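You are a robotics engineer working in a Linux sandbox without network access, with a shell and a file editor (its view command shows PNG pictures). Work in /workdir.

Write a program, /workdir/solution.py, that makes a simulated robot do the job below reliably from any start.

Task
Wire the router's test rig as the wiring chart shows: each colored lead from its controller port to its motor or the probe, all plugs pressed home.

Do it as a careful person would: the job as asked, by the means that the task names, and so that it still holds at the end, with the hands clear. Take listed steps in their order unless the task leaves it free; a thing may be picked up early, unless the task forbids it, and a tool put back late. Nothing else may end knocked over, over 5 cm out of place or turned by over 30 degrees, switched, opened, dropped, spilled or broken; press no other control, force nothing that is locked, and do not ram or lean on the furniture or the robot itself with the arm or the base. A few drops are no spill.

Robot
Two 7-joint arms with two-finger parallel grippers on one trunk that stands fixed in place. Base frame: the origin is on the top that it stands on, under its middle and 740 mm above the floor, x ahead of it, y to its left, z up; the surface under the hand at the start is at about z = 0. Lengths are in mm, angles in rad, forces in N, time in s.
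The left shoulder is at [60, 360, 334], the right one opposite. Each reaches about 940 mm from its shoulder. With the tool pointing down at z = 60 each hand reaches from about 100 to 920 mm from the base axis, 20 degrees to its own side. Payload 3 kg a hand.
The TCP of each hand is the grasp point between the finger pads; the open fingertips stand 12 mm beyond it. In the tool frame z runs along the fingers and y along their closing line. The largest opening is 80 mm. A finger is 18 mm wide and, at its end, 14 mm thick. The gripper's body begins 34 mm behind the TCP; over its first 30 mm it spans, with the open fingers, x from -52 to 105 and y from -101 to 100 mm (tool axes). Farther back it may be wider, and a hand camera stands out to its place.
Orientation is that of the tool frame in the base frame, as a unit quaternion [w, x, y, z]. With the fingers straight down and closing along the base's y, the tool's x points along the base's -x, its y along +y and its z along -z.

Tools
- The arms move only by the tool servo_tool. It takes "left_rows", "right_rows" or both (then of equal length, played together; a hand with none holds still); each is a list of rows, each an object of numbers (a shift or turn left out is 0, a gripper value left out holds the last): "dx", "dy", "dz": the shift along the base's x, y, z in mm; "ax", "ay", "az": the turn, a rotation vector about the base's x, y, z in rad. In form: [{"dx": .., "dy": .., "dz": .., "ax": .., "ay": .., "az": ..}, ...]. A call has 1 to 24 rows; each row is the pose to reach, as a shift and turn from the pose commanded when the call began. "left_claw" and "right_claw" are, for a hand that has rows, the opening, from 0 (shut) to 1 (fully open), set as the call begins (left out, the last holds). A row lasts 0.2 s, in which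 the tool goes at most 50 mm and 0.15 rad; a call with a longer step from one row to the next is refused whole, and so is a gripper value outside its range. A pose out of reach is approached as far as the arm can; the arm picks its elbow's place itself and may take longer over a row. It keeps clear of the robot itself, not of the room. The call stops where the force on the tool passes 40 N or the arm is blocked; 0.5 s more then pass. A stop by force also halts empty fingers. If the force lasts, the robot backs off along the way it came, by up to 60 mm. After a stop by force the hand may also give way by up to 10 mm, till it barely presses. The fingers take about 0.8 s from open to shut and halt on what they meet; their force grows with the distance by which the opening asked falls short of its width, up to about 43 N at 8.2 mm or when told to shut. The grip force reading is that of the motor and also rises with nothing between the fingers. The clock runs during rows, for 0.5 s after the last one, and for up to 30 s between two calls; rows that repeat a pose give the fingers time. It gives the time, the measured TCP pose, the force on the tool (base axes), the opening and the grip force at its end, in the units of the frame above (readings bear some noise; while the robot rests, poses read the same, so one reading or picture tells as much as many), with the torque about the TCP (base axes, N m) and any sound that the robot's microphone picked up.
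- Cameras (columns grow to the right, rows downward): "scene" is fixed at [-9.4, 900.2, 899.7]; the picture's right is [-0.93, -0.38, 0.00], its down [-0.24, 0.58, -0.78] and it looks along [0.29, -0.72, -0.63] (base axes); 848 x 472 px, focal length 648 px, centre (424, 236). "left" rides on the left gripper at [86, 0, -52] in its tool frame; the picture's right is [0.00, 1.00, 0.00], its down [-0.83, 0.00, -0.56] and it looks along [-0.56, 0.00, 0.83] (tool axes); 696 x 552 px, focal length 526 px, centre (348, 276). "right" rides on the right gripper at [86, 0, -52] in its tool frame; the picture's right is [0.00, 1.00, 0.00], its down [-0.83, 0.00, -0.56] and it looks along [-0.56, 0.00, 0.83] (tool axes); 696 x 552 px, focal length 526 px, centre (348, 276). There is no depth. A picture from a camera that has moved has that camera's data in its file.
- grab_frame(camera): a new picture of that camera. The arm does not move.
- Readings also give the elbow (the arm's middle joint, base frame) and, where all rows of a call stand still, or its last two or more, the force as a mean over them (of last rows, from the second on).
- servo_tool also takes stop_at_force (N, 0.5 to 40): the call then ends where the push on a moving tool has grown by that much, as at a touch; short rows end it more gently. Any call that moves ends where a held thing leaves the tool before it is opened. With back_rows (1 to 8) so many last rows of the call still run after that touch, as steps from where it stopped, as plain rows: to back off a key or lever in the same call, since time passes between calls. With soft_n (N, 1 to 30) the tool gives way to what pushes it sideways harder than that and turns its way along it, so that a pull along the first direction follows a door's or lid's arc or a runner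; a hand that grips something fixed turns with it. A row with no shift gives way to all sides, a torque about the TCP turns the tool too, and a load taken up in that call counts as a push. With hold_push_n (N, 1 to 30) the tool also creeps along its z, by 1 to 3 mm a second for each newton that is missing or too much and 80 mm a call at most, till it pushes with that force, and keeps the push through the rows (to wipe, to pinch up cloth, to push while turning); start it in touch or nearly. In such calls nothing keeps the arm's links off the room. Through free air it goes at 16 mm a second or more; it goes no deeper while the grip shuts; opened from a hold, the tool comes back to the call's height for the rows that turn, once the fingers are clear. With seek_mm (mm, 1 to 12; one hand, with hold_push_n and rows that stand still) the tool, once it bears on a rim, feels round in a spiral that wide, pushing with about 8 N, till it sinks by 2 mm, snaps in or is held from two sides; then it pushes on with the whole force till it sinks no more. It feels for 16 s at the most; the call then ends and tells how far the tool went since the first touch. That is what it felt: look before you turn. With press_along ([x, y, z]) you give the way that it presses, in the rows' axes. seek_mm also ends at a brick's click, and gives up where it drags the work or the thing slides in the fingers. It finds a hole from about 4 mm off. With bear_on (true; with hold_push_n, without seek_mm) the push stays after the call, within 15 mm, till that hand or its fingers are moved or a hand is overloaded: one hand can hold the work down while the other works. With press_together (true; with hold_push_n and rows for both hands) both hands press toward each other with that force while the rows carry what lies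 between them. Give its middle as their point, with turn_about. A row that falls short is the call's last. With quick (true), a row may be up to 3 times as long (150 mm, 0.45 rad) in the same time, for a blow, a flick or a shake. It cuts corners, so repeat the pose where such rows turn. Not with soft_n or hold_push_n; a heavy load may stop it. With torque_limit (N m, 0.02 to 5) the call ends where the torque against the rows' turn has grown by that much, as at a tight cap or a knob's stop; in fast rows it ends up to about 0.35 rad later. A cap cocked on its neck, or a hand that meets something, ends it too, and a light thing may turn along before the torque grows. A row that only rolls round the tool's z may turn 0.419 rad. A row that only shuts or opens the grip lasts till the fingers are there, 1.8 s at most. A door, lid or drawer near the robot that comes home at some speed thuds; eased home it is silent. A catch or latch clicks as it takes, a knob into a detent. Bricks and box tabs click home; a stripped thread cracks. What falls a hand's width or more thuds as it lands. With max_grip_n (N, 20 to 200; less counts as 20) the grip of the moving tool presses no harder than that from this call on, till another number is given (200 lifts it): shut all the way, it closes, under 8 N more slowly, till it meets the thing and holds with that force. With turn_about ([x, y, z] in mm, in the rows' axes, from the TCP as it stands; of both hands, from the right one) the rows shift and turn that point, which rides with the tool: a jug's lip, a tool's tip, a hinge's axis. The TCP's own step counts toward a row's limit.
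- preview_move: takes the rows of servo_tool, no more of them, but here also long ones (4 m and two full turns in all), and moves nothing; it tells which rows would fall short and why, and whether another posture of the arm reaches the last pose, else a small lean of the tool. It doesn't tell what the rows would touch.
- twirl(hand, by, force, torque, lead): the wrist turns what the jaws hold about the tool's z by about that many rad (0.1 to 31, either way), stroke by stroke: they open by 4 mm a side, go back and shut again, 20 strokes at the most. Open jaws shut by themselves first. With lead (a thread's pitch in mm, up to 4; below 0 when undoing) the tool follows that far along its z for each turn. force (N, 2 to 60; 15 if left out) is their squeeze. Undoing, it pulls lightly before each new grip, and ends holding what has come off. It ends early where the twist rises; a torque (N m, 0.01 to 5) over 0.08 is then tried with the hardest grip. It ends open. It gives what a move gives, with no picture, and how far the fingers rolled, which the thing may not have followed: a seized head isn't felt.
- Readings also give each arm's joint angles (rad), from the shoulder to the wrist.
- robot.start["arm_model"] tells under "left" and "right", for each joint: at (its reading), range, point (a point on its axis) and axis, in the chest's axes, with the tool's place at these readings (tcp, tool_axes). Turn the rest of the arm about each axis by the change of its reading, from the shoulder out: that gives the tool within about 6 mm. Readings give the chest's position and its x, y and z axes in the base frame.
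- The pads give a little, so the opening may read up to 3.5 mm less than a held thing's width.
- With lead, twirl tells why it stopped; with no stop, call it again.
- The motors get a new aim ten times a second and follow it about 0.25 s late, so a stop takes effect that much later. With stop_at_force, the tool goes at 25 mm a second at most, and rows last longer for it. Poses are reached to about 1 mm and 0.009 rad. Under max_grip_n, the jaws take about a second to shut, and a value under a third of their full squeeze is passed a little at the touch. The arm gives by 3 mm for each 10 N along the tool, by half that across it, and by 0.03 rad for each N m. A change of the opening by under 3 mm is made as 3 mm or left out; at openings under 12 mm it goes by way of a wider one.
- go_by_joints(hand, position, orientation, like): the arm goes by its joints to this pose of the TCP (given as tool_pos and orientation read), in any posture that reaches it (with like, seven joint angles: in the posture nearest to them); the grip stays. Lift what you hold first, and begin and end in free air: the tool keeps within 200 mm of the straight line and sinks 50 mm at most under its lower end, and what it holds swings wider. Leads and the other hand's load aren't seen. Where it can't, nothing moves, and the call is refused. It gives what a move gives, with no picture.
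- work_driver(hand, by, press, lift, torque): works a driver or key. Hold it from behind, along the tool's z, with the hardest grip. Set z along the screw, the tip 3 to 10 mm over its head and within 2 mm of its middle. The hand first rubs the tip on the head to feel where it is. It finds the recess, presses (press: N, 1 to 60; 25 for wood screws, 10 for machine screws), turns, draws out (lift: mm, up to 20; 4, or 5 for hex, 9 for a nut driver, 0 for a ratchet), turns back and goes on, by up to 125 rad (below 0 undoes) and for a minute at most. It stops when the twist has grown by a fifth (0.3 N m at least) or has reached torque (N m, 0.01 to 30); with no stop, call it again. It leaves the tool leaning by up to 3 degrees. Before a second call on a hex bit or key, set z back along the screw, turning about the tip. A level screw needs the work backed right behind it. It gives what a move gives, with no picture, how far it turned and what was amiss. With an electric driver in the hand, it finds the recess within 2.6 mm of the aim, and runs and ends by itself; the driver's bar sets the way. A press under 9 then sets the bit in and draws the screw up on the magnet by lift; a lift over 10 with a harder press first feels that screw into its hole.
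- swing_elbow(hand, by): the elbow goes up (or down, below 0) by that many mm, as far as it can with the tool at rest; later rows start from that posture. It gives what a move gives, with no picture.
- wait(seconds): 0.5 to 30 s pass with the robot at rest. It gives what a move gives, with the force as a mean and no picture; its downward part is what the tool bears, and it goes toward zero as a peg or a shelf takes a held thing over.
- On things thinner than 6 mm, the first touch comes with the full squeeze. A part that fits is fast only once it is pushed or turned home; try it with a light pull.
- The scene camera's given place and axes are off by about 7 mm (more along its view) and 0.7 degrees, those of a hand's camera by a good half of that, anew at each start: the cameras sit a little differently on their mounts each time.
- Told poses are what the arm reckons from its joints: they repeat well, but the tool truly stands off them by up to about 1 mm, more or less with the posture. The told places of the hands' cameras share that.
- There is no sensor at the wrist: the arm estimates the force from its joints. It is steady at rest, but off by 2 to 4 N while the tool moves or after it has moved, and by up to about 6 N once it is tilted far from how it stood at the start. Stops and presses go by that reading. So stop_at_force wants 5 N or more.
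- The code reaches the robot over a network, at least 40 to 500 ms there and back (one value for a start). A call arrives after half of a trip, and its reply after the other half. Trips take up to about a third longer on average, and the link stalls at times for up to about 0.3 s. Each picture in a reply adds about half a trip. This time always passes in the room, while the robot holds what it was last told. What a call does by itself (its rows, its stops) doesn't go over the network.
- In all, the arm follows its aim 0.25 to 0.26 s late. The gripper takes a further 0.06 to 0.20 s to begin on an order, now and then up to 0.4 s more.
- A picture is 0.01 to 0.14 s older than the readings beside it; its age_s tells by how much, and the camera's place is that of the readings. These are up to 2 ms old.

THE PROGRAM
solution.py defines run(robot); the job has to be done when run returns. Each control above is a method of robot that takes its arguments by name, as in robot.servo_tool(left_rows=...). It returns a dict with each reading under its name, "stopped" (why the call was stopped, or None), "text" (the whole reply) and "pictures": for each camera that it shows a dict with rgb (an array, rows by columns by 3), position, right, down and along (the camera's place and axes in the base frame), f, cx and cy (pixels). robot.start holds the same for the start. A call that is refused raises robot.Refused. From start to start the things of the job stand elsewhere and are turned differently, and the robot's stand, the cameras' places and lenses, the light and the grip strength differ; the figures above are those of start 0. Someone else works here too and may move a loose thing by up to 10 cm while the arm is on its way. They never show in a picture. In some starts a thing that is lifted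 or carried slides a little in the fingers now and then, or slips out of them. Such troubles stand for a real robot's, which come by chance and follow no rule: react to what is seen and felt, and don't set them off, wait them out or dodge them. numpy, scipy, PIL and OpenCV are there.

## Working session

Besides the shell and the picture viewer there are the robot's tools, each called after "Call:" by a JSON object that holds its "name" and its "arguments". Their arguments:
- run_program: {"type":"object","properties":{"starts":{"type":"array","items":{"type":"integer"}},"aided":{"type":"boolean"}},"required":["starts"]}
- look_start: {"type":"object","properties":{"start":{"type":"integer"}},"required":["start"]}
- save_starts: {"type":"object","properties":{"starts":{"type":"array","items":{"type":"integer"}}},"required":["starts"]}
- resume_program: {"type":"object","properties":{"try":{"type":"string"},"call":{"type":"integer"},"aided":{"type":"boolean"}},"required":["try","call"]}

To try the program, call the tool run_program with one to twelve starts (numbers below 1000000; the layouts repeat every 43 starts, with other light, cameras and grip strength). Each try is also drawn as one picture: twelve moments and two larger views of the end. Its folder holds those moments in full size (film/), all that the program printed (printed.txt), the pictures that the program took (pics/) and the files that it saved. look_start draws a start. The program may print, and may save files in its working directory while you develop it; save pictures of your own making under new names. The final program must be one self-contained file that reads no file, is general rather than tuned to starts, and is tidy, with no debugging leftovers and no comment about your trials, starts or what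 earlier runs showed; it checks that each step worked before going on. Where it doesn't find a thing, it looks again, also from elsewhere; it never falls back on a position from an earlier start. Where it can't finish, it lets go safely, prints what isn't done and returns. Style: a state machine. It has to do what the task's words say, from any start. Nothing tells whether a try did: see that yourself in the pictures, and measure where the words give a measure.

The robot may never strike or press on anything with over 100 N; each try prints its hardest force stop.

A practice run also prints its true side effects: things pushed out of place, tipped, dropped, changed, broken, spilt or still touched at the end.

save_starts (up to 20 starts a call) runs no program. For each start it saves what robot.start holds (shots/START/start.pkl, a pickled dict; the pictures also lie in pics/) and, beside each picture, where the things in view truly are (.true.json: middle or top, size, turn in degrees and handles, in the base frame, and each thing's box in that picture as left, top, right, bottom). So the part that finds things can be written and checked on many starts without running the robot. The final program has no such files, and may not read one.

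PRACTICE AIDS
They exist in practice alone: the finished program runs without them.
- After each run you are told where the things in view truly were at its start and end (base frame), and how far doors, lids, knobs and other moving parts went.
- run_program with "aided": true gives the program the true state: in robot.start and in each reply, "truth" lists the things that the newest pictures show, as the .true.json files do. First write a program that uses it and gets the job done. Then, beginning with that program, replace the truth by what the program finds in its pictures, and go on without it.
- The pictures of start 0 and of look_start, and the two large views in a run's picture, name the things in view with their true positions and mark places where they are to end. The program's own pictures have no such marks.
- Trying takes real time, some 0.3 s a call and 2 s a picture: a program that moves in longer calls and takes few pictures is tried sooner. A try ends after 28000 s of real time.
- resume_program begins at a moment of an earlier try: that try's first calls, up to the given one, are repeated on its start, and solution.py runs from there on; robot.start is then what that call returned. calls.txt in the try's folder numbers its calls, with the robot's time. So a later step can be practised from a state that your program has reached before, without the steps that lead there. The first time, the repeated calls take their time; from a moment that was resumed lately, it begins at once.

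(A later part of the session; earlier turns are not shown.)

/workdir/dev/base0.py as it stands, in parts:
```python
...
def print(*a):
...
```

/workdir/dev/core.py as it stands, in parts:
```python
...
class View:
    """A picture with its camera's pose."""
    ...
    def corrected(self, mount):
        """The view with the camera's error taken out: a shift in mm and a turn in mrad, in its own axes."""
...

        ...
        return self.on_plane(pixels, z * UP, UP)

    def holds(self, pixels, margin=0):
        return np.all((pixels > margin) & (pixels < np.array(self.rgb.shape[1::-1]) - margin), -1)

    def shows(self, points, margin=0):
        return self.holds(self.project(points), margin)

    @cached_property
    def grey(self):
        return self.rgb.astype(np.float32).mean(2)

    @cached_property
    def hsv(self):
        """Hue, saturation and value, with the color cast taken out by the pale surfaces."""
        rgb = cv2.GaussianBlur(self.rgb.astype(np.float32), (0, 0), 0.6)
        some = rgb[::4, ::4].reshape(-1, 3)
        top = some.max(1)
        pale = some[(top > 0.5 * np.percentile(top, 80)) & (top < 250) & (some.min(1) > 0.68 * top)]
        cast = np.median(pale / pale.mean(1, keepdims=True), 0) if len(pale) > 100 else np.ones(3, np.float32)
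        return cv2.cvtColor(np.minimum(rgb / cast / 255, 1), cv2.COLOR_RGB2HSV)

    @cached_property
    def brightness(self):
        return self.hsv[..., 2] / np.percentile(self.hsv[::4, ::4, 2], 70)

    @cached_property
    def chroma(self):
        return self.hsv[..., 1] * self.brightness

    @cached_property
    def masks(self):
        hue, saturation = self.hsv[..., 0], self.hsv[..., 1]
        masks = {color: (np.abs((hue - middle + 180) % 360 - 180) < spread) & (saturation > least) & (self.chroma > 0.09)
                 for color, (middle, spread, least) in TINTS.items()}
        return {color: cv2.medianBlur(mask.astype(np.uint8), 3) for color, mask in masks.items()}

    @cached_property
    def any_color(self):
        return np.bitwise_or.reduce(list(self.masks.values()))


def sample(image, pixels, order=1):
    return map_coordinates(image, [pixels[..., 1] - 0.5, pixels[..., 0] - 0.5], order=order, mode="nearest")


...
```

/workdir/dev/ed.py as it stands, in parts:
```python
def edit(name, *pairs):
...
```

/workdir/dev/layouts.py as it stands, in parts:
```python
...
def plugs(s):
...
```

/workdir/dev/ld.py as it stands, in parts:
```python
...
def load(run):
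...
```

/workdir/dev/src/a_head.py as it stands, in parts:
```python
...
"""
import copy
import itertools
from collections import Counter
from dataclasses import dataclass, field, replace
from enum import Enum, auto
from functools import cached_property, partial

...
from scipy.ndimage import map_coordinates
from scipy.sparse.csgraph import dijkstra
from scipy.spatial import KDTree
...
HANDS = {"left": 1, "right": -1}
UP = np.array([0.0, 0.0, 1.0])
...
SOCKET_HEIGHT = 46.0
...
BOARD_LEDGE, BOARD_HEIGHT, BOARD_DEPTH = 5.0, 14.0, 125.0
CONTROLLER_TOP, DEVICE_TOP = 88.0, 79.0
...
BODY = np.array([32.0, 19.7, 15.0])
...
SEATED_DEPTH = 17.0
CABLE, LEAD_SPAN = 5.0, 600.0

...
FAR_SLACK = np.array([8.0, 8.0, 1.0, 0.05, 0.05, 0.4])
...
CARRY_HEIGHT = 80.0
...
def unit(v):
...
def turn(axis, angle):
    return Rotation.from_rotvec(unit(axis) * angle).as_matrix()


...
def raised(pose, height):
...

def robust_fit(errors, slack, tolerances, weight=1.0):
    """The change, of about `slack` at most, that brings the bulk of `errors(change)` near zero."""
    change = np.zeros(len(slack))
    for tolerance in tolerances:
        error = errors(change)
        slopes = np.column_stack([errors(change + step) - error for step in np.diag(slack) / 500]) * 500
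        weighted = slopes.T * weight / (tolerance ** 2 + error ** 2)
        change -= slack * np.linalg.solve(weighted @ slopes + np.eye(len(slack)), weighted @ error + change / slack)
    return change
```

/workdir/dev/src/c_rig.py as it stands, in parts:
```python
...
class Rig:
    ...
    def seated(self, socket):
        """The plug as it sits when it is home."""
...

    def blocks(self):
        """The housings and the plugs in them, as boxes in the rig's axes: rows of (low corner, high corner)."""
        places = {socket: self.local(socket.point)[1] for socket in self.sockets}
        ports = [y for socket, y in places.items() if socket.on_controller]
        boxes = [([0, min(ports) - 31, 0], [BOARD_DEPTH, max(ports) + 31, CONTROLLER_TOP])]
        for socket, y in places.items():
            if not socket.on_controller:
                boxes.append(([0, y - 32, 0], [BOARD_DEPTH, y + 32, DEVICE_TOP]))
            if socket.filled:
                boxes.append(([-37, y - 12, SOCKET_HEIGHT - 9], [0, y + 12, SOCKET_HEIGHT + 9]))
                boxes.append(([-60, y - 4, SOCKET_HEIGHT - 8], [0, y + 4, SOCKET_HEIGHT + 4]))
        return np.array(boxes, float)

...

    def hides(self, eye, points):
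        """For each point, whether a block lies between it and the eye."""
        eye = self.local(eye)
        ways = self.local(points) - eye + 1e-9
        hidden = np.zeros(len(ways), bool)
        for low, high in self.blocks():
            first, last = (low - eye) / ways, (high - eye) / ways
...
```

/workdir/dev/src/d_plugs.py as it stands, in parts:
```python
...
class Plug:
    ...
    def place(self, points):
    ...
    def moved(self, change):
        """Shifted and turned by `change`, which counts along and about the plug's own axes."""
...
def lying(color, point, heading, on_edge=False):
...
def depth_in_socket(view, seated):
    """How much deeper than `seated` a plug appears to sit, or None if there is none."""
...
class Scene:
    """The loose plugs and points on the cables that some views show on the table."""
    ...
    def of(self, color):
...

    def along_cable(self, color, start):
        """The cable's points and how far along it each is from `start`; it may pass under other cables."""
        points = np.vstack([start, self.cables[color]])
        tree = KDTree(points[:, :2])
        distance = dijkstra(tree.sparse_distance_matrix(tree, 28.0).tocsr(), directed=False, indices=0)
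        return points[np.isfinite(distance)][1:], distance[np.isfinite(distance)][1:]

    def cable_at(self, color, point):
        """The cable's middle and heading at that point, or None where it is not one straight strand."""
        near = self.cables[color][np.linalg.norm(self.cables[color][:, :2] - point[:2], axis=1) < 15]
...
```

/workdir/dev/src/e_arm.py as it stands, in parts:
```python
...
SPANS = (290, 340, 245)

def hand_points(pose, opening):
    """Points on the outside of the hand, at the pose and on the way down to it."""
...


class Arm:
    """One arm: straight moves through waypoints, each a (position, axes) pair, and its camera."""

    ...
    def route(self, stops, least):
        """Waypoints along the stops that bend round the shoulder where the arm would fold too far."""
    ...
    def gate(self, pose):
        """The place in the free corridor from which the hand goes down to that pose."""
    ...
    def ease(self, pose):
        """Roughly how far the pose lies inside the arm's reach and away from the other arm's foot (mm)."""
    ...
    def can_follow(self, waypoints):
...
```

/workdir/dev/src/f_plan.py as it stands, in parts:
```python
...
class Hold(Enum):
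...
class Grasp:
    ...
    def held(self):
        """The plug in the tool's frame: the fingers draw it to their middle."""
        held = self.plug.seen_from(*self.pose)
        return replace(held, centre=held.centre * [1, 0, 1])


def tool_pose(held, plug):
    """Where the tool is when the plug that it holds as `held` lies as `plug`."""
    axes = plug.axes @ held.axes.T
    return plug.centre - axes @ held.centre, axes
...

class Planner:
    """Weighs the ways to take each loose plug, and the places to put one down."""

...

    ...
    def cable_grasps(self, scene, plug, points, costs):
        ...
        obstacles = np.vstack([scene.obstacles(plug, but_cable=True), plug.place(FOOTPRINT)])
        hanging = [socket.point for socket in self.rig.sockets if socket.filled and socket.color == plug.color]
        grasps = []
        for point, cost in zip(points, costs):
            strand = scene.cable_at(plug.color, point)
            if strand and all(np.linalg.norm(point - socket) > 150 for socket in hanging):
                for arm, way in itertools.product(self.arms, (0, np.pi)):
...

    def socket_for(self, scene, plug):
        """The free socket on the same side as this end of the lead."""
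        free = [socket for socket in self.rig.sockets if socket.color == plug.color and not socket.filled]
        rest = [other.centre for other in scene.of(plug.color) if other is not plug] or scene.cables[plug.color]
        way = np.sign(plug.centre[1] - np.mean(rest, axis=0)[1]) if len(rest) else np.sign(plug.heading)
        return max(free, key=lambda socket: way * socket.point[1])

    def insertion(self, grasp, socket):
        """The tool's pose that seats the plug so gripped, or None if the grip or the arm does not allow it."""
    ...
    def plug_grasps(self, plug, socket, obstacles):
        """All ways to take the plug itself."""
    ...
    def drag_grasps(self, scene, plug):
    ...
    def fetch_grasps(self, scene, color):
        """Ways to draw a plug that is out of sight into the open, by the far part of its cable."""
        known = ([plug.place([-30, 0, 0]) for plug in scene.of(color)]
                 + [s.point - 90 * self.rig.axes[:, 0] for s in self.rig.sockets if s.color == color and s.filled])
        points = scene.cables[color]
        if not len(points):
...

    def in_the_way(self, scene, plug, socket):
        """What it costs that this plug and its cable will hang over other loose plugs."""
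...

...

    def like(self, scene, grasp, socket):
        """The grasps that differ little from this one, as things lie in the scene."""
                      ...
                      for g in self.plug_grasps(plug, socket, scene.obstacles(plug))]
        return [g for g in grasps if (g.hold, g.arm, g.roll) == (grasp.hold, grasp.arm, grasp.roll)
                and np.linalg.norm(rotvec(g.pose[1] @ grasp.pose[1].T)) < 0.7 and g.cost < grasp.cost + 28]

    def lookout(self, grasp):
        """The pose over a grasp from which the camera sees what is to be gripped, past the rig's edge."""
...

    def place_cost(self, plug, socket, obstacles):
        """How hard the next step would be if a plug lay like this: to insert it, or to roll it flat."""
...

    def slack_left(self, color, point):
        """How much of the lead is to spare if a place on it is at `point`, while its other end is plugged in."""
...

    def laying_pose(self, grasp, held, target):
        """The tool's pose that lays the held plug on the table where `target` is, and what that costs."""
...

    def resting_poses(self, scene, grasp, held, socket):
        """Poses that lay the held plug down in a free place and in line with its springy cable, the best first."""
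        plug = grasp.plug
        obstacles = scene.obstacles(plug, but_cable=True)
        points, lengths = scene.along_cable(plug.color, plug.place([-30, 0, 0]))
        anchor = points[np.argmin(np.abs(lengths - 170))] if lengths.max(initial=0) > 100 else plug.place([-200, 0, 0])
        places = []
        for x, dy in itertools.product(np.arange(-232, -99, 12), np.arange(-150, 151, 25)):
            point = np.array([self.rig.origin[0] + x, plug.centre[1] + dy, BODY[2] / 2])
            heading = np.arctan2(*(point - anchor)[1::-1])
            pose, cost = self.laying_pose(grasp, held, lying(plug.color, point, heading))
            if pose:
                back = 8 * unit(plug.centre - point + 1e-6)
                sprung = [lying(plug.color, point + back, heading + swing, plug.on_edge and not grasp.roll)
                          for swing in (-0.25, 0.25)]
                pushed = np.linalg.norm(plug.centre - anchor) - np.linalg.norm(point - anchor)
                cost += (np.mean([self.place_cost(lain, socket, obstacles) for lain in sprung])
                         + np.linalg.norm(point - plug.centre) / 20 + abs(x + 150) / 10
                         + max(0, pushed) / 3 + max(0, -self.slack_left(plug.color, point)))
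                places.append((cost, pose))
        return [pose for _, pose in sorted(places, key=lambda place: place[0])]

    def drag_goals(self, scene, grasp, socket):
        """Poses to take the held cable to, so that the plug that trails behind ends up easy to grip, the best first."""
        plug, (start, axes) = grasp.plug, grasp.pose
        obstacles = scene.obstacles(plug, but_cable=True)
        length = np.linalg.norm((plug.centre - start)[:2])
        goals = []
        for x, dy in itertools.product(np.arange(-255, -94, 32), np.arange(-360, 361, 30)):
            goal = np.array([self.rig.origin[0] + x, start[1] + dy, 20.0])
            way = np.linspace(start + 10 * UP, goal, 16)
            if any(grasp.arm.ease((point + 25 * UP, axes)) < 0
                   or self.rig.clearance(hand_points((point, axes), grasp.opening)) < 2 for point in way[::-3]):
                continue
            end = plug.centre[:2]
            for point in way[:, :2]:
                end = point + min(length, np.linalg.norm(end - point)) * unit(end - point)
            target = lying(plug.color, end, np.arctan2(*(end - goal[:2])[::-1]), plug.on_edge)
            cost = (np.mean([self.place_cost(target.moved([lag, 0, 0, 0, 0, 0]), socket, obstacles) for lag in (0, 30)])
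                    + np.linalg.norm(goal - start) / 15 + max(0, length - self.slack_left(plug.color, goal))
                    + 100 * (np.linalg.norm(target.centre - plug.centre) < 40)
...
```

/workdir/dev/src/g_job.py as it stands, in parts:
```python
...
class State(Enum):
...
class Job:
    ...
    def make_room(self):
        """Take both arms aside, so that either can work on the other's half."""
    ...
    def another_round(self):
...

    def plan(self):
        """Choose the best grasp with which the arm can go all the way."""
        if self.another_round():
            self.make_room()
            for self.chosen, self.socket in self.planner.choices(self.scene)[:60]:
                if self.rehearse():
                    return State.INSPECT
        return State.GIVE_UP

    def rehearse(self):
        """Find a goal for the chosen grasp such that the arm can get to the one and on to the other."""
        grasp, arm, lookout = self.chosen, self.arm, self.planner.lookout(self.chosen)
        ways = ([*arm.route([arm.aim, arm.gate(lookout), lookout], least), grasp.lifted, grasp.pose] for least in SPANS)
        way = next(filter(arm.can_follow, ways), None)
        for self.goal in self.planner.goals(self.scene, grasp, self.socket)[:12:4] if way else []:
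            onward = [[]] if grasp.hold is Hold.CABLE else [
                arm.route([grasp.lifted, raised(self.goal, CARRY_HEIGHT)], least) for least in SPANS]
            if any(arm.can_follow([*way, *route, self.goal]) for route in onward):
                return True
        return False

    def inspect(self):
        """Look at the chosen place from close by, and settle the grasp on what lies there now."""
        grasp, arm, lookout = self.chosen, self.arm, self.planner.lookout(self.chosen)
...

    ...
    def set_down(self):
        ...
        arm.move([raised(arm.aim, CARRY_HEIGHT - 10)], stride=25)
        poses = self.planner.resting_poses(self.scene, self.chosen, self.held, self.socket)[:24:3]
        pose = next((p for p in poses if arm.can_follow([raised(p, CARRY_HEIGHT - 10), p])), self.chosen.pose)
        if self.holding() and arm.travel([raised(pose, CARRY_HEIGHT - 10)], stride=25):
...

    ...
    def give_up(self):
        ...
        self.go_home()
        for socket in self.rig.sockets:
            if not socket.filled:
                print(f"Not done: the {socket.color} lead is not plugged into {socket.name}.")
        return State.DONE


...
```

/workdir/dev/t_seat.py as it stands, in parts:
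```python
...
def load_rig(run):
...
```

View /workdir/dev/g.png

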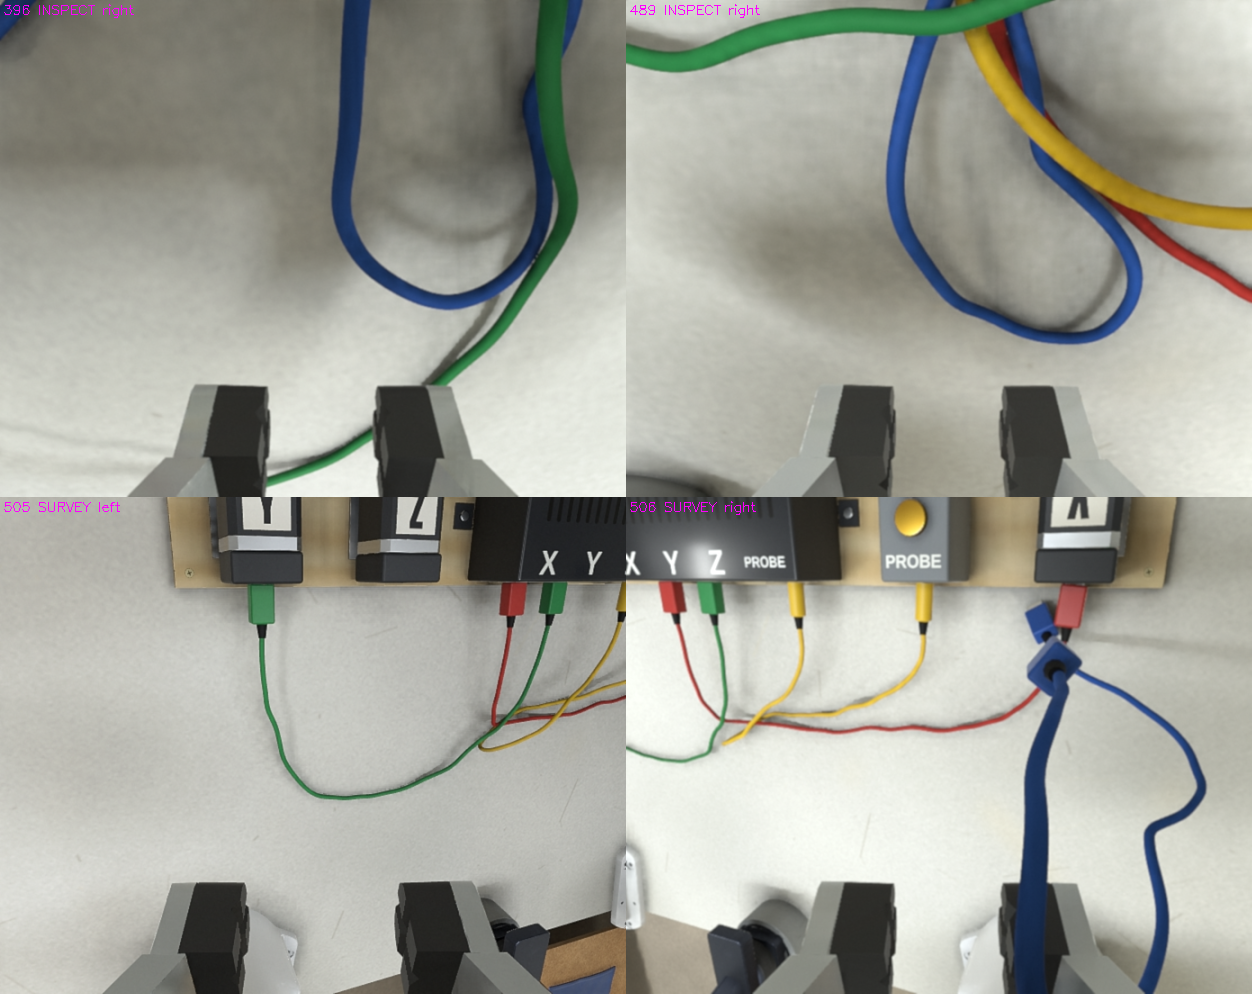

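```bash
cd /workdir/dev; python3 layouts.py | sed 's/,h[-0-9]*//g'; python3 t_plan.py 024_start10 22 all | cut -c1-200; ls ../runs | sed 's/.*start//' | sort -n | uniq -c | awk '{printf "%s:%s ", $2, $1}'
```

```text
0 b(454,250) b(387,-359) g(225,205) r(332,123) r(441,-448) y(249,248)
1 b(392,351) b(406,-265) g(416,160) g(307,-440) r(338,226) r(378,-386) y(321,357) y(299,-258)
2 b(468,342) b(435,-273) g(215,203) g(238,-413) r(355,150) r(331,-466) y(347,358) y(284,-254)
3 b(387,362) b(448,-251) g(212,432) r(354,250) r(387,-365) y(344,467)
4 b(458,324) b(387,-284) g(247,252) g(200,-363) r(412,194) r(400,-412) y(354,264) y(443,-341)
5 b(430,242) b(345,-365) g(240,126) g(238,-490) r(333,372) r(425,-234) y(396,311) y(275,-286)
6 b(374,269) b(403,-341) g(161,257) g(255,-352) r(433,183) r(343,-419) y(262,327) y(313,-286)
7 b(427,274) b(408,-341) g(210,328) g(250,-287) r(377,197) r(314,-414) y(344,400) y(320,-215)
8 b(336,268) b(440,-336) g(151,214) g(289,-386) r(345,354) r(450,-250) y(428,356) y(317,-248)
9 b(379,302) b(354,-313) g(210,245) g(305,-364) r(458,320) r(447,-296) y(343,485) y(312,-129)
10 b(436,201 z12 t93) b(312,-403) g(203,231) g(205,-385) r(427,380) r(456,-232) y(462,274) y(397,-338)
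11 b(394,422) b(403,-191) g(257,450) g(264,-166) r(328,301) r(386,-312) y(338,505) y(451,-90)
12 b(448,305) b(380,-292) g(259,211) g(273,-395) r(418,207) r(441,-407) y(303,192) y(185,-411)
13 b(371,394) b(453,-212) g(249,344) r(448,285) r(362,-323) y(292,438) y(319,-177)
14 b(400,314) b(401,-298) g(164,195) g(258,-414) r(355,142) r(429,-453) y(415,222) y(349,-387)
15 b(377,212) b(353,-393) g(197,-309) r(444,344) r(337,-261) y(297,-315)
16 b(415,297) b(397,-318) g(236,227) g(293,-386) r(432,217) r(419,-399) y(367,301) y(359,-315)
17 b(416,277) b(395,-328) g(246,177) g(275,-438) r(446,188) r(342,-420) y(370,255) y(285,-355)
18 b(416,279) b(364,-331) g(226,244) g(180,-371) r(444,198) r(306,-399) y(431,-231)
19 b(444,391) b(456,-225) g(317,167) g(339,-448) r(338,256) r(357,-358) y(373,308) y(314,-293)
20 b(456,412) b(446,-204) g(264,145) g(293,-471) r(317,198) r(401,-404) y(377,309) y(306,-303)
21 b(436,360) b(384,-236) g(211,218) r(347,214) y(391,381) y(435,-227)
22 b(400,239) b(423,-373) g(258,163) g(304,-451) r(459,230) r(363,-373) y(346,313) y(452,-290)
23 b(351,349) b(451,-255) g(258,211) g(345,-399) r(426,258) r(425,-352) y(393,445) y(302,-163)
24 b(457,366) b(406,-238) g(392,381) g(360,-234) r(413,121) y(274,215) y(366,-394)
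25 b(392,218) b(404,-398) g(315,128) g(259,-476) r(365,125) r(377,-491) y(196,276) y(331,-317)
26 b(339,246) b(435,-363) g(251,131) g(186,-482) r(435,179) r(369,-423) y(277,227) y(321,-387)
27 b(395,339) b(403,-277) g(316,166) g(401,-441) r(353,264) r(352,-350) y(246,364) y(280,-251)
28 b(406,288) b(369,-327) g(222,-338) r(422,195) r(406,-421) y(287,-224)
29 b(341,359) b(456,-246) g(209,228) g(250,-386) r(443,292) r(435,-319) y(374,239) y(388,-376)
30 b(419,281) b(325,-319) g(254,255) g(214,-358) r(323,225) r(390,-386) y(200,360) y(296,-236)
31 b(462,415) b(428,-200) g(184,307) g(242,-306) r(359,142) r(371,-422) y(310,290) y(373,-320)
32 b(417,304) b(395,-312) g(231,130) g(345,-475) r(460,261) r(441,-354) y(328,244) y(346,-372)
33 b(457,-306) g(243,148) g(274,-467) r(453,161) r(338,-433) y(423,-244)
34 b(413,257) b(397,-355) g(169,362) g(247,-249) r(455,177) r(341,-426) y(373,436) y(274,-172)
35 b(468,353) b(447,-263) g(330,326) g(233,-282) r(440,82) r(348,-526) y(265,259) y(293,-354)
36 b(419,294) b(386,-318) g(268,221) g(300,-394) r(340,352) r(438,-250) y(289,-213)
37 b(391,399) b(369,-217) g(249,123) g(301,-491) r(453,366) r(455,-250) y(427,197) y(367,-414)
38 b(336,272) b(397,-341) g(243,236) r(455,100) r(438,-515) y(281,289) y(320,-325)
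39 b(334,371) b(412,-240) g(164,245) g(237,-366) r(326,211) r(391,-401) y(255,300) y(323,-312)
40 b(345,309) b(375,-306) g(256,360) g(259,-254) r(361,146) r(338,-469) y(305,284)
41 b(447,338) b(376,-272) g(234,395) g(248,-221) r(620,-134 z19 t63) r(321,-331) y(444,467) y(365,-140)
42 b(385,230) b(452,-374) g(286,389) r(460,137) r(438,-476) y(442,220) y(368,-389)
scene 2.8 [] [0, 0, 0, 0, 0, 0, 0, 0]
choices 4.7 71
   blue [ 309.6 -404.7    7.5]   Z True SIDES 0 back left [ 310.2 -401.8   16. ] lean -0.20 21  0.0s
   red [426.2 381.2   7.5]   X True ENDS 0  left [431.3 381.3  23.5] lean 0.13 33 (array([380. , 532.1,  23.5]), array([-0.1, -0. , -1. ])) 2.6s
   yellow [460.3 276.    7.5]   PROBE True ENDS 0  right [452.9 275.9  22.5] lean 0.28 37 (array([320.7, 247. ,  22.4]), array([ 0.2,  0.1, -1. ])) 6.9s
   blue [ 309.6 -404.7    7.5]   Z True ENDS 0  right [ 316.9 -406.2   22.6] lean 0.28 46 (array([ 382.4, -554.2,   22.6]), array([-0.3, -0. , -1. ])) 4.5s
   blue [ 309.6 -404.7    6.7]   Z True CABLE 0 back left [ 320.9 -348.1   13.5] lean 0.00 67 (array([ 284. , -288.1,   20. ]), array([ 0.,  0., -1.])) 2.9s
   green [ 201.5 -386.1    5.9]   Y True CABLE 0 back left [ 212.  -205.    13.5] lean 0.00 76 (array([284., -25.,  20.]), array([ 0.,  0., -1.])) 2.1s
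   yellow [ 395.  -339.6    7.5]   PROBE False ENDS 0  right [ 402.4 -340.6   22.5] lean 0.28 33 (array([ 382.4, -490.7,   22.4]), array([-0.3,  0. , -1. ])) 2.6s
   blue [433.9 199.6   7.5]   Z False ENDS 0  right [426.6 201.4  22.6] lean 0.28 35 (array([319.9, 197.3,  22.6]), array([ 0.3,  0.1, -1. ])) 6.4s
   red [ 454.7 -234.2    7.5]   X False ENDS 0  left [ 447.2 -234.6   22.6] lean 0.28 35 (array([ 286.4, -153.3,   22.6]), array([ 0.2, -0.2, -1. ])) 6.2s
   green [201.  232.9   7.5]   Y False ENDS 0  right [208.5 232.7  22.6] lean 0.28 59 (array([321.6, 254.4,  22.6]), array([-0.2,  0.1, -1. ])) 3.3s
   green [201.  232.9   6.3]   Y False CABLE 0 back right [200.  182.5  13.5] lean 0.00 64 (array([316. , 182.5,  20. ]), array([ 0.,  0., -1.])) 3.6s
   blue [433.9 199.6   7.1]   Z False CABLE 0  left [ 365.8 -147.4   13.5] lean 0.00 87 (array([ 220. , -237.4,   20. ]), array([ 0.,  0., -1.])) 3.5s
0:16 1:2 2:1 3:2 4:2 5:2 6:1 7:1 8:1 9:1 10:4 11:1 12:2 13:1 19:3 22:7 34:5 41:2 
```

```bash
cd /workdir/dev; cp -r src src_024; python3 -m cProfile -s tottime t_plan.py 024_start10 22 all 2>&1 | sed -n '15,45p' | cut -c1-150
```

```text
         6463365 function calls (6317940 primitive calls) in 36.303 seconds

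   Ordered by: internal time

   ncalls  tottime  percall  cumtime  percall filename:lineno(function)
   338087    4.623    0.000    4.623    0.000 {method 'reduce' of 'numpy.ufunc' objects}
    13394    2.328    0.000    6.693    0.000 core.py:367(clearance)
    13394    1.799    0.000    5.396    0.000 core.py:683(hand_points)
    76994    1.764    0.000    5.334    0.000 core.py:837(ease)
   197547    1.746    0.000    3.134    0.000 _linalg.py:2623(norm)
   100217    1.569    0.000    1.569    0.000 core.py:751(span)
    81379    1.556    0.000    2.260    0.000 function_base.py:26(linspace)
    86366    1.545    0.000    3.339    0.000 core.py:58(turn)
       93    1.275    0.014    1.275    0.014 {imdecode}
     8199    1.269    0.000    1.801    0.000 core.py:932(crowding)
    64222    1.192    0.000    1.192    0.000 {built-in method numpy.array}
        2    0.866    0.433    0.906    0.453 core.py:146(hsv)
   120909    0.757    0.000    0.790    0.000 core.py:346(local)
   103416    0.538    0.000    2.225    0.000 core.py:54(unit)
     2254    0.493    0.000   22.031    0.010 core.py:1105(place_cost)
       15    0.475    0.032    0.564    0.038 _coo.py:440(todok)
     2262    0.472    0.000   19.092    0.008 core.py:962(side_grasps)
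    92936    0.444    0.000    0.603    0.000 core.py:728(outward_heading)
    20092    0.388    0.000   17.075    0.001 core.py:948(price)
    13396    0.382    0.000    1.094    0.000 core.py:354(blocks)
   466824    0.308    0.000    0.308    0.000 {built-in method numpy.asarray}
    20096    0.254    0.000    1.866    0.000 core.py:74(tool_axes)
    13469    0.227    0.000    0.350    0.000 shape_base.py:220(vstack)
    26379    0.220    0.000    0.265    0.000 core.py:453(place)
    22649    0.215    0.000    0.303    0.000 core.py:83(raised)
    81466    0.192    0.000    0.192    0.000 {built-in method numpy.arange}
```

```bash
cd /workdir/dev; cat > e1.py <<'E'
from ed import edit
edit('a_head.py',
("import copy\nimport itertools\n","import copy\nimport heapq\nimport itertools\n"),
("from functools import cached_property, partial","from functools import cache, cached_property, partial"),
("from scipy.sparse.csgraph import dijkstra","from scipy.sparse.csgraph import dijkstra, minimum_spanning_tree"),
("    return Rotation.from_rotvec(unit(axis) * angle).as_matrix()","    return cv2.Rodrigues(unit(axis) * angle)[0]"),
("def robust_fit(",'''def best_first(options, weigh):
    """Yield (cost, result) pairs, the cheapest first, weighing no more of the options than that takes.

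    `options` are (cost so far, option) pairs. `weigh(option)` gives (further cost, result), or None to rule it out.
    """
    heap = sorted((cost, number, False, option) for number, (cost, option) in enumerate(options))
    while heap:
        cost, number, is_weighed, item = heapq.heappop(heap)
        if is_weighed:
            yield cost, item
        elif outcome := weigh(item):
            heapq.heappush(heap, (cost + outcome[0], number, True, outcome[1]))


def robust_fit('''))
edit('c_rig.py',
(("    def blocks(self):","    def hides("),'''    @cached_property
    def controller(self):
        return np.mean([socket.point for socket in self.sockets if socket.on_controller], axis=0)

    def plugged(self, color):
        return [socket for socket in self.sockets if socket.color == color and socket.filled]

    def free(self, color):
        return [socket for socket in self.sockets if socket.color == color and not socket.filled]

    @cached_property
    def housings(self):
        """Boxes in the rig's axes, as rows of (low corner, high corner)."""
        ports = [self.local(socket.point)[1] for socket in self.sockets if socket.on_controller]
        devices = [self.local(socket.point)[1] for socket in self.sockets if not socket.on_controller]
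        return np.array([([0, min(ports) - 31, 0], [BOARD_DEPTH, max(ports) + 31, CONTROLLER_TOP]),
                         *(([0, y - 32, 0], [BOARD_DEPTH, y + 32, DEVICE_TOP]) for y in devices)])

    @cached_property
    def surroundings(self):
        """Boxes round the board and whatever stands behind it."""
        low, high = self.housings[:, 0, 1].min() - 15, self.housings[:, 1, 1].max() + 15
        return np.array([([-BOARD_LEDGE, low, 0], [BOARD_DEPTH, high, BOARD_HEIGHT]),
                         ([BOARD_DEPTH, -2000, 0], [2000, 2000, 300])])

    def blocks(self):
        """Boxes round the housings and the plugs in them."""
        return np.concatenate([self.housings, *(SEATED_BOXES + self.local(s.point) for s in self.sockets if s.filled)])

    def clearance(self, points):
        """How far the nearest of the points is from the rig, up to 30 mm."""
        local = self.local(points)
        local = local[local[:, 0] > SEATED_BOXES.min() - 30, None]
        low, high = np.concatenate([self.blocks(), self.surroundings]).transpose(1, 0, 2)
        return np.maximum(low - local, local - high).max(2).min(initial=30)

'''))
edit('a_head.py',("CABLE, LEAD_SPAN","SEATED_BOXES = np.array([([-37, -12, -9], [0, 12, 9]), ([-60, -4, -8], [0, 4, 4])])\nCABLE, LEAD_SPAN"))
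edit('d_plugs.py',
('''        for socket in self.rig.sockets:
            if socket.filled and socket.color == color:
                distance = np.linalg.norm(self.cables[color] - socket.point, axis=1)
                tops = np.maximum(tops, np.interp(distance, [80, 185], [SOCKET_HEIGHT, CABLE]))
''','''        for socket in self.rig.plugged(color):
            distance = np.linalg.norm(self.cables[color] - socket.point, axis=1)
            tops = np.maximum(tops, np.interp(distance, [80, 185], [SOCKET_HEIGHT, CABLE]))
'''),
(("    def along_cable(","    def cable_at("),'''    def along_cable(self, color, start):
        """The cable's points and how far along it each is from `start`; stretches of it may be hidden."""
        points = np.vstack([start, self.cables[color]])
        tree = KDTree(points[:, :2])
        near, far = (tree.sparse_distance_matrix(tree, gap, output_type="coo_matrix").tocsr() for gap in (15, 110))
        distance = dijkstra(near.maximum(minimum_spanning_tree(far)), directed=False, indices=0)
        return points[np.isfinite(distance)][1:], distance[np.isfinite(distance)][1:]

'''))
edit('e_arm.py',
(("def hand_points(","class Arm:"),'''@cache
def hand_shape(opening):
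    palm = [(x, y, z) for x, z in ((-22, -34), (22, -34), (-32, -52), (32, -52), (-32, -80), (32, -80))
            for y in np.linspace(-101, 101, 13)]
    fittings = [(x, y, z) for y in (-26, 0, 26)
                for x, z in ((-52, -45), (-53, -62), (-53, -82), (-50, -105), (60, -56), (92, -49), (105, -66))]
    fingers = [(x, side * (opening / 2 + y), z) for x in (-9, 9) for side in (-1, 1)
               for y, z in ((0, 12.5), (15, 12.5), (20, -6), (26, -25))]
    return np.array(palm + fittings + fingers)


def hand_points(pose, opening):
    """Points on the outside of the hand, at the pose and on the way down to it."""
    points = pose[0] + hand_shape(opening) @ pose[1].T
    return np.vstack([points + rise * UP for rise in (0, 14, 28)])


'''))
edit('f_plan.py',
('''        hanging = [socket.point for socket in self.rig.sockets if socket.filled and socket.color == plug.color]
''',''),
("all(np.linalg.norm(point - socket) > 150 for socket in hanging)","all(np.linalg.norm(point - socket.point) > 150 for socket in self.rig.plugged(plug.color))"),
('''        free = [socket for socket in self.rig.sockets if socket.color == plug.color and not socket.filled]
''',''),
("return max(free, key","return max(self.rig.free(plug.color), key"),
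('''        known = ([plug.place([-30, 0, 0]) for plug in scene.of(color)]
                 + [s.point - 90 * self.rig.axes[:, 0] for s in self.rig.sockets if s.color == color and s.filled])
''','''        known = [plug.place([-30, 0, 0]) for plug in scene.of(color)] + self.tethers(color)
'''),
(("    def in_the_way(","    def like("),'''    def exposure(self, point):
        """From 0 to 1, how likely a plug at that point is to be buried under the loops before the controller."""
        return np.interp(abs(point[1] - self.rig.controller[1]), [100, 250], [1, 0])

    def in_the_way(self, scene, plug, socket):
        """What it costs that this plug and its cable will hang over other loose plugs."""
        offsets = [self.rig.local(other.centre) - self.rig.local(socket.point)
                   for other in scene.plugs if other is not plug]
        return sum(100 * (x > -115 and abs(y) < 90) + 15 * (x > -220 and abs(y) < 70) for x, y, _ in offsets)

    def choices(self, scene):
        """Grasps, each with the socket that its plug is meant for and the tool's goals, the best first.

        The controller's ends come early, and so do plugs that might get buried.
        """
        def weigh(option):
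            goals = self.goals(scene, *option)
            best = next(goals, None)
            return best and (0.7 * max(0, best[0] - 25), (*option, itertools.chain([best], goals)))

        options = []
        for plug in scene.plugs:
            socket = self.socket_for(scene, plug)
            grasps = varied(self.plug_grasps(plug, socket, scene.obstacles(plug)) + self.drag_grasps(scene, plug))
            waiting = 45 * (not socket.on_controller) - 70 * self.exposure(plug.centre)
            if grasps and self.insertion(grasps[0], socket):
                waiting += self.in_the_way(scene, plug, socket)
            options += [(grasp.cost + waiting, (grasp, socket)) for grasp in grasps]
        for color in scene.missing:
            options += [(grasp.cost, (grasp, self.rig.free(color)[0]))
                        for grasp in varied(self.fetch_grasps(scene, color))]
        return (choice for _, choice in best_first(options, weigh))

'''),
("class Planner:",'''def varied(grasps):
    """The grasps, the cheapest first, without those that differ little from a cheaper one."""
    kept = []
    for grasp in sorted(grasps, key=lambda g: g.cost):
        if not any(grasp.is_like(other) and np.linalg.norm(grasp.pose[0] - other.pose[0]) < 45 for other in kept):
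            kept.append(grasp)
    return kept


class Planner:'''),
('''        return replace(held, centre=held.centre * [1, 0, 1])
''','''        return replace(held, centre=held.centre * [1, 0, 1])

    def is_like(self, other):
        return ((self.hold, self.arm, self.roll) == (other.hold, other.arm, other.roll)
                and np.trace(self.pose[1] @ other.pose[1].T) > 1 + 2 * np.cos(0.7))
'''),
(("        return [g for g in grasps if (g.hold, g.arm","    def lookout("),'''        return [g for g in grasps if g.is_like(grasp) and g.cost < grasp.cost + 28]

'''),
(("    def slack_left(","    def laying_pose("),'''    def tethers(self, color):
        """Where the cable of that color starts to bend, in front of the sockets that hold it."""
        return [socket.point - 80 * self.rig.axes[:, 0] for socket in self.rig.plugged(color)]

    def towing(self, scene, plug, point, length):
        """What it costs to take the lead to `point`, holding it `length` from its other end.

        If that end is plugged in, the cable must stay slack. If it is loose, it should not be drawn to the middle.
        """
        cost = sum(2 * max(0, np.linalg.norm(point - end) + 110 - length) for end in self.tethers(plug.color))
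        for other in scene.of(plug.color):
            if np.linalg.norm(other.centre - plug.centre) > 30 and np.linalg.norm(other.centre - point) > length:
                towed = point + length * unit(other.centre - point)
                cost += 130 * max(0, self.exposure(towed) - self.exposure(other.centre))
        return cost

'''),
(("    def resting_poses(",None),'''    def resting_poses(self, scene, grasp, held, socket):
        """Poses that lay the held plug down in a free place and in line with its springy cable, with their costs."""
        def weigh(point):
            heading = np.arctan2(*(point - anchor)[1::-1])
            pose, cost = self.laying_pose(grasp, held, lying(plug.color, point, heading))
            back = point + 8 * unit(plug.centre - point + 1e-6)
            sprung = (lying(plug.color, back, heading + swing, plug.on_edge and not grasp.roll) for swing in (-0.25, 0.25))
            return pose and (cost + np.mean([self.place_cost(lain, socket, obstacles) for lain in sprung]), pose)

        plug = grasp.plug
        obstacles = scene.obstacles(plug, but_cable=True)
        points, lengths = scene.along_cable(plug.color, plug.place([-30, 0, 0]))
        anchor = points[np.argmin(np.abs(lengths - 170))] if lengths.max(initial=0) > 100 else plug.place([-200, 0, 0])
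        options = []
        for x, dy in itertools.product(np.arange(-232, -99, 12), np.arange(-200, 201, 25)):
            point = np.array([self.rig.origin[0] + x, plug.centre[1] + dy, BODY[2] / 2])
            pushed = np.linalg.norm(plug.centre - anchor) - np.linalg.norm(point - anchor)
            options.append((np.linalg.norm(point - plug.centre) / 20 + abs(x + 150) / 10 + max(0, pushed) / 3
                            + self.towing(scene, plug, point, LEAD_SPAN), point))
        return best_first(options, weigh)

    def drag_goals(self, scene, grasp, socket):
        """Poses to take the held cable to, so that the plug that trails behind is easy to grip, with their costs."""
        def weigh(goal):
            way = np.linspace(start + 10 * UP, goal, 16)
            if any(grasp.arm.ease((point + 25 * UP, axes)) < 0
                   or self.rig.clearance(hand_points((point, axes), grasp.opening)) < 2 for point in way[::-3]):
                return None
            end = plug.centre[:2]
            for point in way[:, :2]:
                end = point + min(trail, np.linalg.norm(end - point)) * unit(end - point)
            target = lying(plug.color, end, np.arctan2(*(end - goal[:2])[::-1]), plug.on_edge)
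            cost = (np.mean([self.place_cost(target.moved([lag, 0, 0, 0, 0, 0]), socket, obstacles) for lag in (0, 30)])
                    + 100 * (np.linalg.norm(target.centre - plug.centre) < 40)
                    + 2 * max(0, self.rig.local(target.centre)[0] + 30))
            return cost, (goal, axes)

        plug, (start, axes) = grasp.plug, grasp.pose
        obstacles = scene.obstacles(plug, but_cable=True)
        trail = np.linalg.norm((plug.centre - start)[:2])
        leash = LEAD_SPAN - trail
        for tether in self.tethers(plug.color):
            points, lengths = scene.along_cable(plug.color, tether)
            offsets = np.linalg.norm((points - start)[:, :2], axis=1)
            leash = min(leash, 90 + lengths[offsets < 20].max(initial=np.linalg.norm(start - tether) + 30))
        goals = [np.array([self.rig.origin[0] + x, start[1] + dy, 20.0])
                 for x, dy in itertools.product(np.arange(-255, -94, 32), np.arange(-360, 361, 30))]
        return best_first([(np.linalg.norm(goal - start) / 15 + self.towing(scene, plug, goal, leash), goal)
                           for goal in goals], weigh)

    def goals(self, scene, grasp, socket):
        """Where the tool may go with what it grips, and what that costs, the best first."""
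        if grasp.hold is Hold.CABLE:
            return self.drag_goals(scene, grasp, socket)
        pose = self.insertion(grasp, socket)
        return iter([(0, pose)]) if pose else self.resting_poses(scene, grasp, grasp.held, socket)


'''))
edit('g_job.py',
(("    def plan(self):","    def inspect("),'''    def plan(self):
        """Choose the best grasp with which the arm can go all the way."""
        if not self.another_round():
            return State.GIVE_UP
        self.make_room()
        for self.chosen, self.socket, goals in itertools.islice(self.planner.choices(self.scene), 40):
            if self.rehearse(goals):
                return State.INSPECT
        return State.SEARCH if len(self.views) == len(self.arms) else State.GIVE_UP

    def rehearse(self, goals):
        """Find a goal for the chosen grasp such that the arm can get to the one and on to the other."""
        grasp, arm, lookout = self.chosen, self.arm, self.planner.lookout(self.chosen)
        ways = ([*arm.route([arm.aim, arm.gate(lookout), lookout], least), grasp.lifted, grasp.pose] for least in SPANS)
        way = next(filter(arm.can_follow, ways), None)
        for _, self.goal in itertools.islice(goals, 0, 12, 4) if way else []:
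            onward = [[]] if grasp.hold is Hold.CABLE else [
                arm.route([grasp.lifted, raised(self.goal, CARRY_HEIGHT)], least) for least in SPANS]
            if any(arm.can_follow([*way, *route, self.goal]) for route in onward):
                return True
        return False

'''),
('''        poses = self.planner.resting_poses(self.scene, self.chosen, self.held, self.socket)[:24:3]
        pose = next((p for p in poses if''','''        poses = itertools.islice(self.planner.resting_poses(self.scene, self.chosen, self.held, self.socket), 0, 24, 3)
        pose = next((p for _, p in poses if'''))
E
python3 e1.py; cat > t_plan.py <<'E'
"""t_plan.py RUN N [count]: plan offline on the survey pictures N, N+1"""
from t_seat import *
import time
class Rb: pass
def setup(run,n):
    R=[r for r in load(run) if r['n']>=n]; R=list(itertools.takewhile(lambda r:r['tag'] in('SURVEY','SEARCH'),itertools.dropwhile(lambda r:r['tag']!='SURVEY',R)))
    rb=Rb(); rb.start=pickle.load(open('../shots/0/start.pkl','rb')); arms=[Arm(rb,h) for h in HANDS]; rig=load_rig(run)
    V=[View(r['pic']).corrected(rig.mounts[r['cam']]) for r in R]
    for a in arms: a.rig=rig
    for s in rig.sockets: s.filled=any(depth_in_socket(v,rig.seated(s)) is not None for v in V[:2] if v.shows(rig.seated(s).body,4).all())
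    return Scene(V,rig,FAR_SLACK),Planner(arms,rig),V
def show(run,n,count):
    sc,P,V=setup(run,n); print(run,n,sc.missing,''.join(str(int(s.filled)) for s in P.rig.sockets)); t=time.time()
    for g,k,goals in itertools.islice(P.choices(sc),count):
        c,p=next(goals)
        print('  ',g.plug.color,g.plug.centre[:2].round(),'cov'*int(g.plug.covered),'edge'*g.plug.on_edge,k.label,'ctl'*k.on_controller,g.hold.name,g.roll or '',"back"*int(g.held.axes[0,0]<-.5),g.arm.hand,g.pose[0][:2].round(),round(g.cost),'->',p[0][:2].round(),round(c),'%.1fs'%(time.time()-t))
if __name__=='__main__':
    for a in sys.argv[2:]: show(a.split(':')[0],int(a.split(':')[1]),int(sys.argv[1]))
E
./build.sh log; python3 t_plan.py 4 024_start10:22 024_start10:316 024_start12:314 024_start22:100 024_start22:166 024_start22:388 024_start7:130
```

```text
built 1632
024_start10 22 [] 00000000
   blue [ 310. -405.]   Z ctl SIDES  back left [ 310. -402.] 21 -> [455. -57.] 0 1.0s
   yellow [460. 276.]   PROBE ctl ENDS   right [453. 276.] 37 -> [321. 247.] 18 2.0s
   red [426. 381.]   X ctl ENDS   left [431. 381.] 33 -> [356. 359.] 36 3.0s
   yellow [460. 276.]   PROBE ctl ENDS   left [453. 276.] 41 -> [267.  69.] 38 4.2s
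024_start10 316 [] 01001110
   red [253. -31.]   X  SIDES   right [256. -31.] 6 -> [ 455. -366.] 0 0.7s
   red [253. -31.]   X  SIDES  back right [256. -31.] 9 -> [ 455. -366.] 0 0.7s
   yellow [312. 250.]   PROBE ctl SIDES  back right [312. 247.] 8 -> [ 455. -109.] 0 0.7s
   blue [ 326. -328.]   Z ctl SIDES  back left [ 326. -325.] 9 -> [455. -57.] 0 0.7s
024_start12 314 [] 10111111
   yellow [ 157. -488.]   PROBE  CABLE  back left [ 200. -192.] 86 -> [348.  78.] 37 1.2s
   yellow [ 157. -488.]   PROBE  CABLE  back left [ 217. -147.] 86 -> [ 284. -117.] 205 2.1s
   yellow [ 157. -488.]   PROBE  CABLE  back right [ 230. -135.] 118 -> [ 284. -105.] 204 2.1s
   yellow [ 157. -488.]   PROBE  CABLE   right [ 230. -135.] 118 -> [ 284. -105.] 204 2.1s
024_start22 100 [] 00100100
   blue [ 423. -374.]   Z ctl ENDS   right [ 418. -374.] 44 -> [ 327. -349.] 55 3.7s
   green [ 303. -452.]   Y ctl CABLE  back left [ 296. -355.] 70 -> [ 252. -205.] 20 4.1s
   green [ 303. -452.]   Y ctl CABLE  back left [ 296. -305.] 72 -> [ 220. -155.] 21 4.6s
   green [ 303. -452.]   Y ctl ENDS   right [ 310. -451.] 46 -> [ 286. -403.] 64 4.6s
024_start22 166 [] 00110100
   blue [369.  81.]   Z  ENDS   right [362.  80.] 34 -> [332. 182.] 17 3.7s
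   blue [369.  81.]   Z  ENDS   left [374.  82.] 34 -> [368. 180.] 18 5.0s
   blue [369.  81.]   Z  ENDS   right [374.  82.] 34 -> [344. 180.] 17 6.2s
   blue [369.  81.]   Z  ENDS   left [364.  80.] 33 -> [358. 182.] 30 6.2s
024_start22 388 [] 11111101
   blue [452. 142.]   Z  CABLE   right [305. 125.] 79 -> [252. 155.] 12 2.9s
   blue [452. 142.]   Z  CABLE   right [283. 136.] 81 -> [220. 136.] 13 3.9s
   blue [452. 142.]   Z  CABLE   right [277. 136.] 82 -> [220. 166.] 12 4.9s
   blue [452. 142.]   Z  CABLE   left [305. 125.] 87 -> [252. 155.] 12 5.6s
024_start7 130 [] 00101000
   red [375. 199.]   X ctl ENDS   left [383. 199.] 33 -> [359. 200.] 17 1.6s
   red [375. 199.]   X ctl ENDS   right [368. 198.] 35 -> [320. 222.] 15 2.3s
   red [375. 199.]   X ctl ENDS   right [380. 199.] 35 -> [332. 250.] 13 3.0s
   red [375. 199.]   X ctl ENDS   left [370. 198.] 45 -> [346. 198.] 33 4.9s
```

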